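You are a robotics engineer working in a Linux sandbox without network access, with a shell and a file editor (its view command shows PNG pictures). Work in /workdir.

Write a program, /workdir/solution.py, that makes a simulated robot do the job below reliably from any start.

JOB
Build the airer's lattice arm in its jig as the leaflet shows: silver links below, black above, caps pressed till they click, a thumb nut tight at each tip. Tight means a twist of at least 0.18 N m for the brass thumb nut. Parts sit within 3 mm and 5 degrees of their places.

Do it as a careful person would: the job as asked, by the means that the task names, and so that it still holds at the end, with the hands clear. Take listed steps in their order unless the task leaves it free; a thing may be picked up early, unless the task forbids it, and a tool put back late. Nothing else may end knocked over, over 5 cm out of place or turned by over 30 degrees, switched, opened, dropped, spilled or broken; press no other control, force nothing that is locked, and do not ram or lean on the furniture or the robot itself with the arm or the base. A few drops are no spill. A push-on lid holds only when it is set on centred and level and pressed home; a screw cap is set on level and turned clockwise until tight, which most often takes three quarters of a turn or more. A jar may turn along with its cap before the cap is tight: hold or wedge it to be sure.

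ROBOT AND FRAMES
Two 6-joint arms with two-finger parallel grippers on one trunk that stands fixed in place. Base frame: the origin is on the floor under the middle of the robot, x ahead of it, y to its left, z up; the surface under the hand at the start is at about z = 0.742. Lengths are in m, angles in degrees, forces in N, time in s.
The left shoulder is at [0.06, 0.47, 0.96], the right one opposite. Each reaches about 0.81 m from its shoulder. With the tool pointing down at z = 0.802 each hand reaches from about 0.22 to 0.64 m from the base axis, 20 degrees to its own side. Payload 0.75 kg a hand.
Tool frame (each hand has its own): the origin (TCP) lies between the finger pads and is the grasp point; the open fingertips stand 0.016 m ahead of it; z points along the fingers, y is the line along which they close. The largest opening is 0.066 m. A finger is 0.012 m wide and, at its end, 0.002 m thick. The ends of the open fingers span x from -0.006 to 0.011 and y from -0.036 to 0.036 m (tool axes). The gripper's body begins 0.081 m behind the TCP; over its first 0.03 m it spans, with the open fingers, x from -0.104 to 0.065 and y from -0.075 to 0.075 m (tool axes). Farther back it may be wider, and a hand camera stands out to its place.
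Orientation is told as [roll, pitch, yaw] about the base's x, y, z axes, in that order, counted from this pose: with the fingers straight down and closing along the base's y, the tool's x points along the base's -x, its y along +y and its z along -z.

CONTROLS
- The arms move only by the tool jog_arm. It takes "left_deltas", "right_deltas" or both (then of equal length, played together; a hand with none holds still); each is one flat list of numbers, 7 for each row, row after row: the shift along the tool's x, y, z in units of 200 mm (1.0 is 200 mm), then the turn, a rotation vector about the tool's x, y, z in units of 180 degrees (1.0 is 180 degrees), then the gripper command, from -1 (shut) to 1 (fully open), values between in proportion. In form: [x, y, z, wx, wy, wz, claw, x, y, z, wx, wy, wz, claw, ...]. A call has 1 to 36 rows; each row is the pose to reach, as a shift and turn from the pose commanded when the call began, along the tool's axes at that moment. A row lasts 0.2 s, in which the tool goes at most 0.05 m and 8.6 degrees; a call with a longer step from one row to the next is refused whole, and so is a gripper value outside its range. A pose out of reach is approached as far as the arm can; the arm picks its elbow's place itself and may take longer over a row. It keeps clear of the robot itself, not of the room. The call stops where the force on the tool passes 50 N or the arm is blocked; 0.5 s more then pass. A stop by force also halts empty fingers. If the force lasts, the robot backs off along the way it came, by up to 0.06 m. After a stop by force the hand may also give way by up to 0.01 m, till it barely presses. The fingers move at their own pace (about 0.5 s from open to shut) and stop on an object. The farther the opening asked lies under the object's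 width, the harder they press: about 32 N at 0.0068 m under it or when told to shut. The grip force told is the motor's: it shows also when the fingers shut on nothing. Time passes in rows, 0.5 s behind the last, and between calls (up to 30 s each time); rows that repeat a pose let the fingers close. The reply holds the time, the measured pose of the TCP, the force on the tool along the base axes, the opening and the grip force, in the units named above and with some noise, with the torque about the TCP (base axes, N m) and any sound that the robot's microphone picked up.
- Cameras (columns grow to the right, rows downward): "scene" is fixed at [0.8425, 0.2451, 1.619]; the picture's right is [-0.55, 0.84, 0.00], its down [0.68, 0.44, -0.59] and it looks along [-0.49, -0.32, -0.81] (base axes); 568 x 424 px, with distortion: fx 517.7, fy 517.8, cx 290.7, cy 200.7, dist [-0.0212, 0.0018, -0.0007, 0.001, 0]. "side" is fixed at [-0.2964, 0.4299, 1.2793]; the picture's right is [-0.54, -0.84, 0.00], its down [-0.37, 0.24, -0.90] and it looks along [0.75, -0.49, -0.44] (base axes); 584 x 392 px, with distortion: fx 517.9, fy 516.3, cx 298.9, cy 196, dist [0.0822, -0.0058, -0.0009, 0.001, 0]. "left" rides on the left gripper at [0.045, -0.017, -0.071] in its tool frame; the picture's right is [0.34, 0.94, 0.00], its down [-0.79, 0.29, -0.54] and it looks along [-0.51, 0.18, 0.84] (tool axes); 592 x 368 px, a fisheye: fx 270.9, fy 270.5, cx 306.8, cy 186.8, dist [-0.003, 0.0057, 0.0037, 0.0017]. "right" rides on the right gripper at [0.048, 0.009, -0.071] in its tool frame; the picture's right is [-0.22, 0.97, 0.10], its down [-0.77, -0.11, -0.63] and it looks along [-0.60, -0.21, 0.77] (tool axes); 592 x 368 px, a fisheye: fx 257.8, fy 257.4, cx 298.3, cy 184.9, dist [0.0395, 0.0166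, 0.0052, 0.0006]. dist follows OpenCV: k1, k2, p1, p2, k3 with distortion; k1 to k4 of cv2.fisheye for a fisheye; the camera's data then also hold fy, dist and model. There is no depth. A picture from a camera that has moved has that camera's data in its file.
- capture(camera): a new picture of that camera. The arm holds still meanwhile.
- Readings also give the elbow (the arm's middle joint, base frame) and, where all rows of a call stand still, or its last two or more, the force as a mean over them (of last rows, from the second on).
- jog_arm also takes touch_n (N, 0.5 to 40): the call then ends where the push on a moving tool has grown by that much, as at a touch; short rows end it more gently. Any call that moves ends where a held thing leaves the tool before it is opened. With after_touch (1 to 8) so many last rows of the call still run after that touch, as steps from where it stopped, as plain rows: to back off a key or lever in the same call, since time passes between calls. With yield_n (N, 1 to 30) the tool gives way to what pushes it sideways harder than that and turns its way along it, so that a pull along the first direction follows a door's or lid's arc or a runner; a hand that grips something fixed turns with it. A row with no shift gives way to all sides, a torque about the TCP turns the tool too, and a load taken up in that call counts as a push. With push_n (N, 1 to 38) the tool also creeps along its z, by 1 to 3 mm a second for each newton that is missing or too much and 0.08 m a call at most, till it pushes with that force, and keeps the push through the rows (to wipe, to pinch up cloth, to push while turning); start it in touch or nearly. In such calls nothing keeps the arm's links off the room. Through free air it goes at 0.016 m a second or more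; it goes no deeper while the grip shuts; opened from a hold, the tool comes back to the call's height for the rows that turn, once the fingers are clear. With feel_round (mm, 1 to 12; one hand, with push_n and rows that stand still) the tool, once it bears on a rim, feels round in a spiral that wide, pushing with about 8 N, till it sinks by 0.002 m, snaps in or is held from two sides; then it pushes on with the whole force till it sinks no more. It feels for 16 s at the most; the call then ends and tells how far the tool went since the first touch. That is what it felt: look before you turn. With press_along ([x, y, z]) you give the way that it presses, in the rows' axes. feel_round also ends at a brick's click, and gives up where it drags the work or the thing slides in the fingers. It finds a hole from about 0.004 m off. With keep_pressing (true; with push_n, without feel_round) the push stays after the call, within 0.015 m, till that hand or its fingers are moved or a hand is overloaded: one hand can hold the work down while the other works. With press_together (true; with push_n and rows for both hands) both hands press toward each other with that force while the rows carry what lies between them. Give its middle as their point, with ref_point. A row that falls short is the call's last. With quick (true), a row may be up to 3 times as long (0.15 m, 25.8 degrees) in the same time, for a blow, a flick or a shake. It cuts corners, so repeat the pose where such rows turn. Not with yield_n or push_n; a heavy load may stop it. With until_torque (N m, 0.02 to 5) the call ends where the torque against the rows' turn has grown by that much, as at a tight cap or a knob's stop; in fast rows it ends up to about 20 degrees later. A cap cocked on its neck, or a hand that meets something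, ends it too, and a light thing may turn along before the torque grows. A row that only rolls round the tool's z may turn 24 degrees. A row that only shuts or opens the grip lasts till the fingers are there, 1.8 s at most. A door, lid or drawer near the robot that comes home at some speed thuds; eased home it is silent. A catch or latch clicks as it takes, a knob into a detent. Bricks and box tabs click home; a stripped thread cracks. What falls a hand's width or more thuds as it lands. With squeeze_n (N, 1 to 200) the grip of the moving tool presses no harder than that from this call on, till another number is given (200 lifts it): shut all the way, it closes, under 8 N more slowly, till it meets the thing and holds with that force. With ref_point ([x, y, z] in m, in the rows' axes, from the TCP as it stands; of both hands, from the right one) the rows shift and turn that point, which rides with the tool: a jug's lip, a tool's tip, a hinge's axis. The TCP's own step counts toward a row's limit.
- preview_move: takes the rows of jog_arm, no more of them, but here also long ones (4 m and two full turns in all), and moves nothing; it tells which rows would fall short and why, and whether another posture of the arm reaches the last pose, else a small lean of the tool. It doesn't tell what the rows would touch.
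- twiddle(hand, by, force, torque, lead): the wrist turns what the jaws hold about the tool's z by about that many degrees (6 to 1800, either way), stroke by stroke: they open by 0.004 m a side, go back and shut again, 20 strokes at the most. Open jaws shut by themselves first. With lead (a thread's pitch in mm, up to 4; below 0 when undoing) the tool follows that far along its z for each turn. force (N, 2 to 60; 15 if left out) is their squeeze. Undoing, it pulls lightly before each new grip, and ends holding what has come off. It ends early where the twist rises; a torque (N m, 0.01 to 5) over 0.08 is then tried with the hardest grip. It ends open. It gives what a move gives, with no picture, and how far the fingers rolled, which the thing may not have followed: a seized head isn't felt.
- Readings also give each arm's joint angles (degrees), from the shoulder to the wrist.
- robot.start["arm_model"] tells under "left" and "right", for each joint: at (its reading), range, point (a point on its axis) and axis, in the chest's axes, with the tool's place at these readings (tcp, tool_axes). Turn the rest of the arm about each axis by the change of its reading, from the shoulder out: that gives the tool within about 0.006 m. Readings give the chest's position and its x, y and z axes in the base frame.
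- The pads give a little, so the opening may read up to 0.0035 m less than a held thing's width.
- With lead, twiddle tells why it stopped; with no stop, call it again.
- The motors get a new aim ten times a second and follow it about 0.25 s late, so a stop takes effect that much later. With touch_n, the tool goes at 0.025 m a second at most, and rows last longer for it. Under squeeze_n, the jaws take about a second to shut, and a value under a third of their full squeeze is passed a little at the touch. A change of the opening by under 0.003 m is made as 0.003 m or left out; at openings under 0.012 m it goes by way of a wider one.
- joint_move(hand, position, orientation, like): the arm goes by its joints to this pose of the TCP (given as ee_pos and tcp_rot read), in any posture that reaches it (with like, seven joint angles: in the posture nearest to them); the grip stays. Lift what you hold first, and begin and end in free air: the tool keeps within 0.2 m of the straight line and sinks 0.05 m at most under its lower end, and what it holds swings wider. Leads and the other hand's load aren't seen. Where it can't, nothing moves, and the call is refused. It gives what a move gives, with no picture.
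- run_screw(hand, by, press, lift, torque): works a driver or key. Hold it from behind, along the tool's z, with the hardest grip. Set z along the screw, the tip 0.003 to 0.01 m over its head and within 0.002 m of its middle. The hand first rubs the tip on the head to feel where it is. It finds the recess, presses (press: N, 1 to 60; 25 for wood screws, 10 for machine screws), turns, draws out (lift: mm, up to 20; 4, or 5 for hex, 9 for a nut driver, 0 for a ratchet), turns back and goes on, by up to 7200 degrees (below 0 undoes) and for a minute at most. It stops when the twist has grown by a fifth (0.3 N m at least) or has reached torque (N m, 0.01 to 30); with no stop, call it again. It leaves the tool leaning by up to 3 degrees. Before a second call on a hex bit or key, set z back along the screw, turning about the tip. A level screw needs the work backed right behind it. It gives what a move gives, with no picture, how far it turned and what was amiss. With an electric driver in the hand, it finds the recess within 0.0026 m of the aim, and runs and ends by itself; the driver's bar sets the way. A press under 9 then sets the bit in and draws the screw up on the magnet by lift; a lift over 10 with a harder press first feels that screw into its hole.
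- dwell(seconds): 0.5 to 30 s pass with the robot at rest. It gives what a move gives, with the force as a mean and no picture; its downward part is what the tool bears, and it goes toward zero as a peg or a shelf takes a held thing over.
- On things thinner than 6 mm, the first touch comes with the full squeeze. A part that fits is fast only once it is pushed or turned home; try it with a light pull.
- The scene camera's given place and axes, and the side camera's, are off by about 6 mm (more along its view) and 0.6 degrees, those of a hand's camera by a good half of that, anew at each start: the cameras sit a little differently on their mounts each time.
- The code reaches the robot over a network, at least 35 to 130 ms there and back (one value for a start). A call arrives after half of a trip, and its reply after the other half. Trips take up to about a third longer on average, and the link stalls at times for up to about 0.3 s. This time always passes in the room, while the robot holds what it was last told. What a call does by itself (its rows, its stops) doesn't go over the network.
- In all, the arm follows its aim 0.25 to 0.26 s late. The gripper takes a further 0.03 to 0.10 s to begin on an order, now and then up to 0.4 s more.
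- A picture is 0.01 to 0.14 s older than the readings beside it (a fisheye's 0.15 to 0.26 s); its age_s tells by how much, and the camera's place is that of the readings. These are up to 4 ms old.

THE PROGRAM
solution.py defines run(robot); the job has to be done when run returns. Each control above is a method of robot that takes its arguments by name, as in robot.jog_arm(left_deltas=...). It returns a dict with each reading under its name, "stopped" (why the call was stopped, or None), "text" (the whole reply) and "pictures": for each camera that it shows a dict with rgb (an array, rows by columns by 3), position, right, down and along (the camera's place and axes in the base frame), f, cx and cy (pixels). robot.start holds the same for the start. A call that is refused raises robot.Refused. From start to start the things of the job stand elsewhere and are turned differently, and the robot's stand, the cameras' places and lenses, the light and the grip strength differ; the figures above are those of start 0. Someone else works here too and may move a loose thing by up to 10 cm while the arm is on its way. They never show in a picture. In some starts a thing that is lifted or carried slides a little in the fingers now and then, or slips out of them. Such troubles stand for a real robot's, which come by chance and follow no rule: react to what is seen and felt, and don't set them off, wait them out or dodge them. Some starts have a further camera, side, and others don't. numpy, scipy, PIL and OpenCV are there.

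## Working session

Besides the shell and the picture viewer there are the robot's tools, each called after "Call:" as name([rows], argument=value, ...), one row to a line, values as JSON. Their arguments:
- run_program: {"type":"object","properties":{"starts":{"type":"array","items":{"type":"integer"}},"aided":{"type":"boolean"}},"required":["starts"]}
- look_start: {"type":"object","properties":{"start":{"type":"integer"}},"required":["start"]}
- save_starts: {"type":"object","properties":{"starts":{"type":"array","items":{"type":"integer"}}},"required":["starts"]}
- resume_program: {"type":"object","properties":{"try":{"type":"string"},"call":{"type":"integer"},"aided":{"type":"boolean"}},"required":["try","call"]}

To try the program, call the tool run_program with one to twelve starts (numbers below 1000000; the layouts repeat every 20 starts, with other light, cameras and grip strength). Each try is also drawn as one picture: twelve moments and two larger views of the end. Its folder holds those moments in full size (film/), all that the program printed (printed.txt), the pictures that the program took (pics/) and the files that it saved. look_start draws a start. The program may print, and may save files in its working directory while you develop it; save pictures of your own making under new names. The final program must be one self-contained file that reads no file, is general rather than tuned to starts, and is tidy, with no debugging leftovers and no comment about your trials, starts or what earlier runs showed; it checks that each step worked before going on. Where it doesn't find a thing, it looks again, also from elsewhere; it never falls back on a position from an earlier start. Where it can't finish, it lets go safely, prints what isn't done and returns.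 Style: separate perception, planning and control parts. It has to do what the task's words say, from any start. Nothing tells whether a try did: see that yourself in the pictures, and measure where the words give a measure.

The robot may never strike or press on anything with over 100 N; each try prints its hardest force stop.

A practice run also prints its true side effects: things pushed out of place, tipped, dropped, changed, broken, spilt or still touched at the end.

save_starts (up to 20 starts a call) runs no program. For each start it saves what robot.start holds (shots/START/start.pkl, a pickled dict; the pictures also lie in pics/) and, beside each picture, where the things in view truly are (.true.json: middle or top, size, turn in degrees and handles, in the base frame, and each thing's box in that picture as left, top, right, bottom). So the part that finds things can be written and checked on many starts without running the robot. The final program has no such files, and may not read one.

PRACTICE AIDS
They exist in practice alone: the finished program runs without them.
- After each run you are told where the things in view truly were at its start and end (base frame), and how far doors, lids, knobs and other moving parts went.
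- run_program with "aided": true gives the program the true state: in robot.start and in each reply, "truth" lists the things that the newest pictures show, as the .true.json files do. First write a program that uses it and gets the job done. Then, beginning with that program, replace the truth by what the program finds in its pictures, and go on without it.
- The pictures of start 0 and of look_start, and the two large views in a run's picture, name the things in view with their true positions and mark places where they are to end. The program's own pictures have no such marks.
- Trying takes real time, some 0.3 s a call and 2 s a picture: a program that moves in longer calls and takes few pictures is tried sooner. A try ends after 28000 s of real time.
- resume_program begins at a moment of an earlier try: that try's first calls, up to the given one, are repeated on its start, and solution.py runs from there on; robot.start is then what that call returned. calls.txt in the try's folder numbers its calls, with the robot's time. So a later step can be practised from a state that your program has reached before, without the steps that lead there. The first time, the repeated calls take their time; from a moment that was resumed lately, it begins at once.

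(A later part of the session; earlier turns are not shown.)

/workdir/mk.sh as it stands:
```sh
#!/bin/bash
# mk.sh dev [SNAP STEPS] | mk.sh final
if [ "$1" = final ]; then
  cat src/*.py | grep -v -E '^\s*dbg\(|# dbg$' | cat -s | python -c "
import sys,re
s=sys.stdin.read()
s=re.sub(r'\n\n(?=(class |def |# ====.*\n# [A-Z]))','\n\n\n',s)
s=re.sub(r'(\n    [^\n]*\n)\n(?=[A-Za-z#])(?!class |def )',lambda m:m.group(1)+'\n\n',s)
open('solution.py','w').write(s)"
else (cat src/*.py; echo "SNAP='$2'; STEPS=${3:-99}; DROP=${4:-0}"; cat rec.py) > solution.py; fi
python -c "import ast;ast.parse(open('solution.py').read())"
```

```bash
cd /workdir && cat src/40_control.py && ./mk.sh dev /workdir/runs/036_start50/snap794.pkl 2 0
```

```text
# =============================================================================
# Control
# =============================================================================

class Interrupted(Failed):
    """A call ended before its last row."""


class Microphone:
    """Counts how often caps are heard to snap on and to pop off again."""

    def __init__(self):
        self.snaps = self.pops = 0

    def listen(self, reply):
        sounds = " ".join(line for line in reply["text"].splitlines() if line.startswith("heard"))
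        self.snaps += sounds.count("snap")
        self.pops += sounds.count("pop")
        return reply


class Friction:
    """How far a joint's command has to lie from where the joint is to come to rest."""

    FORWARD = np.array([0.13, -0.25, 0.05, 0.16, 0.2, 0.18]) * DEG
    BACKWARD = np.array([-0.13, -2.6, -0.75, -0.16, -0.2, -0.18]) * DEG
    SCATTER = np.array([0.07, 0.07, 0.17, 0.14, 0.16, 0.2]) * DEG
    LEEWAY = 0.3 * DEG

    def __init__(self, arm):
        self.arm = arm
        self.learnt = np.zeros((3, 6))

    def lead(self, q, ways):
        """The lead at posture q for joints that go forward (1) or backward (-1), or stay (0)."""
        _, points, axes = self.arm.frames(q)
        upper, fore, tool = np.cross([unit(points[2] - points[1]), axes[3], axes[5]], -UP)
        sag = -DEG * np.array([0, (1.2 * upper + 0.8 * fore + 0.16 * tool) @ axes[1] - 1.6,
                               (1.2 * fore + 0.24 * tool) @ axes[2] - 1.08,
                               0.55 * tool @ axes[3], 0.45 * tool @ axes[4], 0])
        drift, forward, backward = self.learnt + [sag, self.FORWARD, self.BACKWARD]
        resting = np.maximum((forward + backward) / 2, forward - 0.6 * DEG)
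        return drift + np.select([ways > 0, ways < 0], [forward, backward], resting)

    def learn(self, before, after, aim, ways):
        """Takes in how the joints came to rest after a free move, also those that moved unasked."""
        ways = np.where((ways == 0) & (abs(after - before) > 0.15 * DEG), np.sign(after - before), ways)
        surplus = np.clip(aim - after - self.lead(after, ways), -0.5 * DEG, 0.5 * DEG)
        moved = (after - before) * ways > 0.06 * DEG
        surplus *= moved | (surplus * ways > 0)
        drift, forward, backward = self.learnt
        self.learnt = np.clip([0.9 * drift + 0.25 * surplus, 0.99 * forward + 0.1 * surplus * (ways > 0),
                               0.99 * backward + 0.1 * surplus * (ways < 0)], -self.LEEWAY, self.LEEWAY)


class Hand:
    """Moves one hand to true poses, making up for the joints' friction and sag."""

    STIFFNESS = np.array([200, 235, 400, 100, 180, 10.4])

    def __init__(self, robot, side, calibration, microphone):
        self.robot, self.side, self.calibration, self.microphone = robot, side, calibration, microphone
        self.arm = calibration.arms[side]
        self.friction = Friction(self.arm)
        self.claw = 1.0
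        self.trim = Pose()
        self._read(robot.start)
        self.aim, self.aim_known = self.joints, False

    @property
    def pose(self):
        return self.trim @ self.calibration.tool(self.side, self.joints)

    @property
    def bottom(self):
        """The height of the fingertips' lowest corner."""
        return self.pose(Fingers.outline(self.opening))[:, 2].min()

    def seen_at(self, pose):
        """Corrects the hand's pose, for moves nearby, by what its camera showed."""
        self.trim = pose @ self.calibration.tool(self.side, self.joints).inverse()

    def _posture(self, pose):
        return self.calibration.joints(self.side, self.trim.inverse() @ pose)

    def _rates(self, focus):
        """Shift of the focus, and the tool's turn, for a turn of each joint."""
        def step(turns):
            return self.miss(self.trim @ self.calibration.tool(self.side, self.joints + turns), focus)
        return jacobian(step, np.zeros(6), [1e-5] * 6)[1]

    def _read(self, reply):
        self.joints = self.arm.read_joints(reply)
        self.opening = reply[self.side + "_gripper_width"]
        self.force = np.array(reply[self.side + "_force"])  # dbg
        self.twist = reply[self.side + "_moment"][2]
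        self.microphone.listen(reply)

    def _lose_aim(self):
        self.aim, self.aim_known = self.joints + self.friction.lead(self.joints, np.zeros(6)), False

    def _regain_aim(self):
        """Makes the commanded pose known again by an absolute move on the spot."""
        if self.aim_known:
            return
        pose = self.arm.pose(self.aim)
        angles = Rotation.from_matrix(pose.R @ rot_y(np.pi)).as_euler("xyz", degrees=True)
        try:
            reply = self.robot.joint_move(hand=self.side, position=pose.p.tolist(), orientation=angles.tolist())
        except self.robot.Refused:
            return
        self._read(reply)
        self.aim_known = not reply["stopped"]

    def _play(self, aims, rest=0):
        """Commands these joint angles one after the other, then rests for some rows."""
        rows, last = [], self.aim
        for aim in aims:
            step = self.arm.pose(last).step_to(self.arm.pose(aim))
            row_turn = (22 if np.array_equal(aim[:5], last[:5]) else 8) * DEG
            count = int(max(norm(step[:3]) / 0.045, max(norm(step[3:]), *abs(aim - last)) / row_turn)) + 1
            rows += list(np.linspace(last, aim, count + 1)[1:])
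            last = aim
        rows += [last] * rest
        for first in range(0, len(rows), 36):
            start, deltas = self.arm.pose(self.aim).inverse(), []
            for aim in rows[first:first + 36]:
                step = start @ self.arm.pose(aim)
                deltas += np.round(np.r_[step.p / 0.2, rotvec(step.R) / np.pi, self.claw], 8).tolist()
            reply = self.robot.jog_arm(**{self.side + "_deltas": deltas})
            self._read(reply)
            self.aim = aim
            if reply["stopped"] or "out of reach" in reply["text"]:
                self._lose_aim()
                raise Interrupted(f"the {self.side} hand was stopped: {reply['stopped'] or 'out of reach'}")

    def _follow(self, path, rest):
        """Takes the joints along a path of postures."""
        aims, last, ways = [], self.joints, np.zeros(6)
        turned_at = self.joints
        for q in path:
            new = np.where(abs(q - last) > 0.03 * DEG, np.sign(q - last), ways)
            turned_at = np.where(new != ways, last, turned_at)
            if not aims:
                aims.append(last + self.friction.lead(last, new))
            aims.append(q + self.friction.lead(q, new))
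            last, ways = q, new
        self._play(aims, rest)
        self.friction.learn(turned_at, self.joints, self.aim, ways * (abs(last - turned_at) > 0.5 * DEG))

    def travel(self, goal):
        """Goes through free air to a pose, turning about the vertical the way that the wrist allows."""
        self._regain_aim()
        self.trim = Pose()
        start, turns = self.pose, self._posture(goal) - self.joints
        by_joints = turns[0] - turns[5]
        yaw = by_joints + wrap(Pose(R=goal.R @ start.R.T).yaw - by_joints)
        tilt = rotvec(rot_z(-yaw) @ goal.R @ start.R.T)
        count = int(max(norm(goal.p - start.p) / 0.025, np.hypot(yaw, norm(tilt)) / (5 * DEG))) + 2
        shares = (1 - np.cos(np.linspace(0, np.pi, count + 1)[1:])) / 2
        self._follow([self._posture(Pose(start.p + share * (goal.p - start.p),
                                         rot_z(share * yaw) @ rot(share * tilt) @ start.R))
                      for share in shares], rest=2)
        self._regain_aim()

    def glide(self, goal, focus=(0, 0, 0), pace=0.008, turn_pace=4 * DEG, rest=1):
        """Moves to a pose so that the focus, a point of the tool, goes in a straight line."""
        start, end = self.pose @ Pose(focus), goal @ Pose(focus)
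        step = start.step_to(end)
        count = int(max(norm(step[:3]) / pace, norm(step[3:]) / turn_pace)) + 1
        poses = (start.nudged(step * k / count) @ Pose(focus).inverse() for k in range(1, count + 1))
        self._follow([self._posture(pose) for pose in poses], rest)

    def miss(self, goal, focus):
        """The shift of the focus and the turn that are left to a goal."""
        return (self.pose @ Pose(focus)).step_to(goal @ Pose(focus))

    def nudge(self, miss, focus, tolerance, free=True):
        """One small move, by those joints that make up most of the miss for the least scatter."""
        rates = self._rates(focus) / tolerance[:, None]
        wanted = miss / tolerance
        best, turns = np.inf, None
        for chosen in grid(*[[0, 1]] * 6)[1:]:
            part = rates * chosen
            option = np.linalg.solve(part.T @ part + np.eye(6) / (4 * DEG) ** 2, part.T @ wanted)
            left = abs(part @ option - wanted)
            cost = np.sum(left ** 2 + 10 * np.maximum(0, left - 0.7) ** 2) + np.sum((part * Friction.SCATTER) ** 2)
            if cost < best:
                best, turns = cost, option
        before, ways = self.joints, np.sign(turns)
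        self._play([before + turns + self.friction.lead(before, ways)])
        if free:
            self.friction.learn(before, self.joints, self.aim, ways)

    def settle(self, goal, focus, tolerance, tries=16):
        """Nudges until the miss is within the tolerance, which widens slowly."""
        for attempt in range(tries):
            miss = self.miss(goal, focus)
            share = miss / tolerance
            dbg('  settle',miss[:3]*1e3,miss[3:]/DEG)
            if max(norm(share[:2]), abs(share[2:]).max()) < 1 + 0.6 * attempt / tries:
                return
            self.nudge(miss, focus, tolerance)

    def sink(self, goal, focus, tolerance, stride=2.5 * MM):
        """Goes down toward a goal in short steps until something bears the hand; tells the height left."""
        stalls, miss = 0, self.miss(goal, focus)
        while stalls < 3 and miss[2] < 1.5 * MM:
            before = miss[2]
            miss[2] = -stride * (1 + 0.7 * stalls)
            self.nudge(miss, focus, tolerance, free=False)
            miss = self.miss(goal, focus)
            dbg('  sink',miss[:3]*1e3,miss[3:]/DEG,self.force)
            stalls = stalls + 1 if miss[2] - before < 0.5 * MM else 0
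        return -miss[2]

    def press(self, pose, force, sideways=(0, 0)):
        """Presses down, and sideways, with so many newtons at the pose's place and the hand's present height."""
        q = self._posture(pose.raised(self.pose.p[2] - pose.p[2]))
        levers = self.trim.R @ self.calibration.base().R @ self.arm.rates(q, Fingers.PAD)[:3]
        ways = -np.sign(levers[2]) * (abs(levers[2]) > 0.03)
        self._play([q + self.friction.lead(q, ways) + np.r_[sideways, -force] @ levers / self.STIFFNESS])

    def unwind(self, level):
        """Rolls the wrist anticlockwise as far as it goes, with the fingertips clear of a level."""
        if self.bottom < level + 3 * MM:
            self.settle(self.pose.raised(level + 6 * MM - self.bottom), Fingers.PAD, spread(2, 1.5, 1.5, 5))
        self._play([np.r_[self.aim[:5], -160 * DEG]])

    def wind(self, centre, lead, stride, torque):
        """Screws clockwise about an upright axis; gives the angle at which the torque is reached, else infinity."""
        start, focus, angle, twists = self.pose, self.pose.inverse()(centre), 0, [0, 0, 0]
        while self.joints[5] < 145 * DEG and angle < 2 * np.pi:
            angle += min(stride, 162 * DEG - self.joints[5]) if twists[-1] < 0.45 * torque else 5 * DEG
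            screwed = Pose(centre, rot_z(-angle)).raised(-lead * angle / (2 * np.pi))
            self.glide(screwed @ start.shifted(-centre), focus, turn_pace=7.2 * DEG, rest=0)
            twists.append(self.twist)
            dbg('  wind', round(angle / DEG), self.twist, round((self.aim - self.joints)[5] / DEG, 2), self.force, round(self.opening * 1e3, 1))
            if self.twist > torque or min(twists[-4:]) > 0.75 * torque:
                return angle
        return np.inf

    def open_to(self, opening):
        self.claw = float(np.clip(2 * opening / HandCamera.FULL_OPENING - 1, -1, 1))
        self._play([self.aim], rest=2)

    def holds(self, thing):
        return self.claw == -1 and max(thing.width - 5 * MM, 0.5 * MM) < self.opening < thing.width + 1.5 * MM


class Rig:
    """Both hands and their cameras.  One hand at a time is over the bench."""

    BENCH_LEVEL = 0.757
    PICTURE_AGE = 0.26

    def __init__(self, robot):
        self.robot, self.microphone, self.side = robot, Microphone(), None
        self.calibration = Calibration({side: ArmModel(side, robot.start) for side in SIDES})
        self.hands = {side: Hand(robot, side, self.calibration, self.microphone) for side in SIDES}
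        self.cameras = {side: HandCamera(side, robot.start, self.calibration) for side in SIDES}

    @property
    def hand(self):
        return self.hands[self.side]

    def _capture(self, camera):
        """A picture from after the last move had ended."""
        time.sleep(self.PICTURE_AGE)
        return self.microphone.listen(self.robot.capture(camera=camera))["pictures"][camera]

    def _park(self, side):
        """Takes a hand out of the way.  While it waits there, any stop of the other hand resets its aim too."""
        hand = self.hands[side]
        hand.travel(self.calibration.base() @ mirrored(side, 0.3, 0.36, 0.93, -20, 0))
        hand.aim_known = False

    def get_bearings(self):
        """Finds the jig roughly with the fixed cameras, once the hands are out of their way."""
        first = {side: (self.robot.start["pictures"][side], hand.joints, hand.opening)
                 for side, hand in self.hands.items()}
        for side in SIDES:
            self._park(side)
        cameras = [camera for camera in ("scene", "side") if camera in self.robot.start["pictures"]]
        for names in (cameras, cameras + list(SIDES)):
            pictures = [Picture(self._capture(name)) for name in names]
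            rough = find_jig([View(picture, picture.told) for picture in pictures], self.BENCH_LEVEL)
            if rough:
                break
        else:
            raise Failed("the jig was not found")
        self.calibration.rough_jig = rough
        for side in SIDES:
            self.cameras[side].view(*first[side], things=())

    def use(self, side):
        """Parks the hand that is over the bench, unless it is this one."""
        if self.side not in (None, side):
            self._park(self.side)
        self.side = side

    def look(self, things=(), held=None):
        """A view from where the hand is."""
        view = self.cameras[self.side].view(self._capture(self.side), self.hand.joints, self.hand.opening, things, held)
        self.hand.seen_at(view.tool)
        keep(self, view, things, held)  # dbg
        return view

    def look_from(self, side, tool, things=()):
        """A view from a pose, or from as near to it as the hand gets."""
        self.use(side)
        with contextlib.suppress(Interrupted):
            self.hand.travel(tool)
        return self.look(things)
```

Call:
resume_program(try="036_start50", call=794)

```text
start 50: the program ran to its end; ended at 1621 s after 382 calls; force stops 0; side effects: none; picture: runs/044_start50/film.png
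truly, at the start (base frame, m): long silver link middle [0.463, 0.318, 0.78], turned -90.0 degrees; long silver link middle [0.428, 0.33, 0.78], turned 92.0 degrees; short silver link middle [0.394, 0.334, 0.782], turned 96.0 degrees; short silver link middle [0.35, 0.326, 0.782], turned -77.0 degrees; long black link middle [0.499, -0.288, 0.776], turned -82.0 degrees; long black link middle [0.449, -0.286, 0.776], turned -83.0 degrees; short black link middle [0.394, -0.29, 0.776], turned 107.0 degrees; short black link middle [0.346, -0.289, 0.776], turned 87.0 degrees; red pivot cap middle [0.312, 0.102, 0.766], turned 16.0 degrees; red pivot cap middle [0.307, 0.059, 0.766], turned 115.0 degrees; red pivot cap middle [0.302, 0.022, 0.766], turned 53.0 degrees; red pivot cap middle [0.312, -0.155, 0.766], turned 70.0 degrees; red pivot cap middle [0.344, 0.112, 0.766], turned 173.0 degrees; red pivot cap middle [0.341, 0.067, 0.766], turned 160.0 degrees; brass thumb nut middle [0.326, 0.205, 0.766], turned 119.0 degrees; red pivot cap middle [0.346, -0.063, 0.766], turned 120.0 degrees
truly, at the end (base frame, m): long silver link middle [0.463, 0.078, 0.785], turned 131.0 degrees; long silver link middle [0.466, -0.033, 0.785], turned 131.0 degrees; short silver link middle [0.484, 0.161, 0.787], turned -49.0 degrees; short silver link middle [0.445, -0.116, 0.787], turned 131.0 degrees; long black link middle [0.463, 0.077, 0.786], turned -128.0 degrees; long black link middle [0.466, -0.033, 0.786], turned -128.0 degrees; short black link middle [0.491, -0.115, 0.786], turned 51.0 degrees; short black link middle [0.437, 0.16, 0.786], turned -129.0 degrees; red pivot cap middle [0.415, 0.132, 0.794], turned 123.0 degrees; red pivot cap middle [0.51, 0.024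, 0.794], turned 128.0 degrees; red pivot cap middle [0.419, 0.021, 0.794], turned 49.0 degrees; red pivot cap middle [0.421, -0.089, 0.794], turned 52.0 degrees; red pivot cap middle [0.507, 0.134, 0.794], turned 128.0 degrees; red pivot cap middle [0.463, 0.078, 0.794], turned 174.0 degrees; brass thumb nut middle [0.46, 0.188, 0.793], turned 58.0 degrees; red pivot cap middle [0.466, -0.033, 0.794], turned 103.0 degrees
```

```bash
cd /workdir && ls runs | tail -3; cat runs/044_start50/printed.txt | tail -5; grep -E "TURNED|NUT|TROUBLE|crack|PLAN" runs/044_start50/dev.txt | cut -c1-200; grep -c wind runs/044_start50/dev.txt; grep -E "wind|TURNED" runs/044_start50/dev.txt | tail -40 | cut -c1-150
```

```text
042_start55
043_start55
044_start50
[0] === PLAN thumb nut  left 0.2 lean 0 [ 3.5  0.  19.1] True (-129.4 186.7 -6.4 y-45.0 t0.0) (0.6 165.4 20.8 y-30.0 t0.0)
[35] NUT (1.0 165.6 27.9 y0.0 t0.1) (0.6 165.4 20.8 y-30.0 t0.0) 50 1.0
[43] TURNED 999 9.0
[46] NUT (1.2 165.7 27.2 y0.0 t0.2) (0.6 165.4 20.8 y-30.0 t0.0) 47 0.94
[52] TURNED 999 9.6
[55] NUT (1.2 165.9 26.6 y0.0 t0.1) (0.6 165.4 20.8 y-30.0 t0.0) 49 0.94
[64] TURNED 999 7.8
[67] NUT (1.3 165.8 25.7 y0.0 t0.1) (0.6 165.4 20.8 y-30.0 t0.0) 47 0.9
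[76] TURNED 999 7.1
[79] NUT (1.4 165.9 24.9 y0.0 t0.1) (0.6 165.4 20.8 y-30.0 t0.0) 48 0.92
[91] TURNED 999 6.3
[94] NUT (1.2 165.9 24.6 y0.0 t0.2) (0.6 165.4 20.8 y-30.0 t0.0) 46 0.87
[108] TURNED 999 5.8
[111] NUT (1.4 165.7 23.2 y0.0 t0.2) (0.6 165.4 20.8 y-30.0 t0.0) 44 0.86
[137] TURNED 999 6.6
[140] NUT (1.5 166.0 22.3 y0.0 t0.1) (0.6 165.4 20.8 y-30.0 t0.0) 46 0.9
[148] TURNED 14 4.4
[151] NUT (1.4 166.0 22.2 y0.0 t0.2) (0.6 165.4 20.8 y-30.0 t0.0) 44 0.86
[156] TURNED 5 5.7
[160] === PLAN thumb nut  right 0.0 lean 0 [ 3.5  0.  19.1] True (-99.4 -199.8 -6.5 y45.0 t0.0) (0.8 -165.6 20.8 y45.0 t0.0)
[202] NUT (0.8 -166.2 28.2 y-0.0 t0.0) (0.8 -165.6 20.8 y45.0 t0.0) 49 0.98
[212] TURNED 999 9.8
[215] NUT (0.7 -166.6 27.7 y-0.0 t0.0) (0.8 -165.6 20.8 y45.0 t0.0) 49 0.94
[231] TURNED 999 9.4
[234] NUT (0.9 -166.6 26.8 y-0.0 t0.0) (0.8 -165.6 20.8 y45.0 t0.0) 49 0.94
[243] TURNED 999 8.2
[246] NUT (1.2 -166.4 25.3 y0.0 t0.2) (0.8 -165.6 20.8 y45.0 t0.0) 46 0.88
[255] TURNED 999 7.2
[258] NUT (1.0 -166.3 24.3 y0.0 t0.0) (0.8 -165.6 20.8 y45.0 t0.0) 48 0.94
[283] TURNED 999 5.4
[286] NUT (1.0 -165.9 23.4 y0.0 t0.1) (0.8 -165.6 20.8 y45.0 t0.0) 40 0.78
[311] TURNED 999 4.4
[314] NUT (1.1 -165.8 22.7 y-0.0 t0.0) (0.8 -165.6 20.8 y45.0 t0.0) 43 0.83
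[342] TURNED 999 3.8
[345] NUT (1.3 -165.8 22.0 y0.0 t0.2) (0.8 -165.6 20.8 y45.0 t0.0) 44 0.85
[356] TURNED 42 4.0
[359] NUT (1.2 -166.4 22.5 y0.0 t0.2) (0.8 -165.6 20.8 y45.0 t0.0) 45 0.87
[373] TURNED 35 4.9
140
[308]   wind 266 0.03 0.43 [6.5 5.4 0.2] 21.0
[309]   wind 280 0.04 0.19 [ 4.3  3.1 -0.2] 21.0
[310]   wind 294 0.0 0.35 [8.9 7.7 0.1] 21.0
[311]   wind 308 0.07 0.79 [2.5 1.9 0.6] 21.0
[311] TURNED 999 4.4
[321]   wind 14 0.01 0.29 [-3.7 -3.   0.1] 21.9
[322]   wind 28 0.01 0.21 [2.4 1.7 1.2] 21.9
[323]   wind 42 0.02 0.67 [-7.6 -6.7 -0.9] 21.9
[324]   wind 56 0.0 0.59 [-3.3 -2.6  1.4] 21.9
[325]   wind 70 0.0 0.28 [-4.6 -4.   1.1] 21.9
[326]   wind 84 0.02 0.28 [4.4 2.7 2.3] 21.9
[327]   wind 98 0.0 0.43 [-4.7 -4.5 -0.5] 21.9
[328]   wind 112 0.02 0.4 [-3.7 -3.2  1.2] 21.9
[329]   wind 126 -0.03 0.59 [-3.8 -5.6  2.3] 21.9
[330]   wind 140 0.08 0.54 [-8.1 -7.8  1.3] 21.9
[331]   wind 154 0.01 0.36 [0.8 0.3 2.2] 21.9
[332]   wind 168 -0.01 0.67 [4.4 2.7 2.7] 21.9
[333]   wind 182 0.04 0.63 [-1.8 -2.5 -0.9] 21.9
[334]   wind 196 0.04 0.59 [-0.5 -2.2 -0.4] 21.9
[335]   wind 210 0.0 0.27 [ 0.8 -0.7  0.9] 21.9
[336]   wind 224 0.06 0.55 [4.  3.1 7.4] 21.9
[337]   wind 238 0.01 0.71 [2.  1.3 6.5] 21.9
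[338]   wind 252 0.0 0.45 [ 8.7  6.  -1.3] 21.9
[339]   wind 266 0.01 0.43 [-5.8 -5.6  0.3] 21.9
[340]   wind 280 0.09 0.64 [-4.2 -2.1  0.4] 21.9
[341]   wind 294 0.03 0.48 [ 8.1  7.3 -2.2] 21.6
[342]   wind 308 0.03 0.49 [-8.7 -7.7  2.1] 21.6
[342] TURNED 999 3.8
[354]   wind 14 0.06 0.38 [-9.  -6.6  0.2] 22.5
[355]   wind 28 0.09 0.92 [1.3 0.9 1.7] 22.5
[356]   wind 42 0.33 1.23 [-3.5 -3.4  0.2] 22.5
[356] TURNED 42 4.0
[367]   wind 5 0.29 1.45 [-5.1 -4.6  1.3] 22.5
[368]   wind 10 0.25 1.45 [ 5.5  4.8 -2.3] 22.5
[369]   wind 15 0.13 0.85 [-0.4 -1.3  0.4] 22.2
[370]   wind 20 0.09 0.79 [-5.8 -5.   0.2] 21.9
[371]   wind 25 0.05 0.55 [-6.  -5.8  0.8] 21.3
[372]   wind 30 0.24 1.4 [-3.9 -2.9  0.5] 21.0
[373]   wind 35 0.43 1.87 [-8.3 -8.   1.2] 21.0
[373] TURNED 35 4.9
```

```bash
cd /workdir && cp -r src src_v9 && ./mk.sh final && cp solution.py final_v9.py && wc -l solution.py && awk 'length>120' solution.py | wc -l; grep -n -E "dbg|snapshot|keep\(|open\(|pickle|truth" solution.py; python -m pyflakes solution.py 2>&1 | head
```

```text
2410 solution.py
0
python3.13: No module named pyflakes
```

```bash
cd /workdir && cmp solution.py final_v9.py && echo same && ls runs | tail -3
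```

```text
same
042_start55
043_start55
044_start50
```

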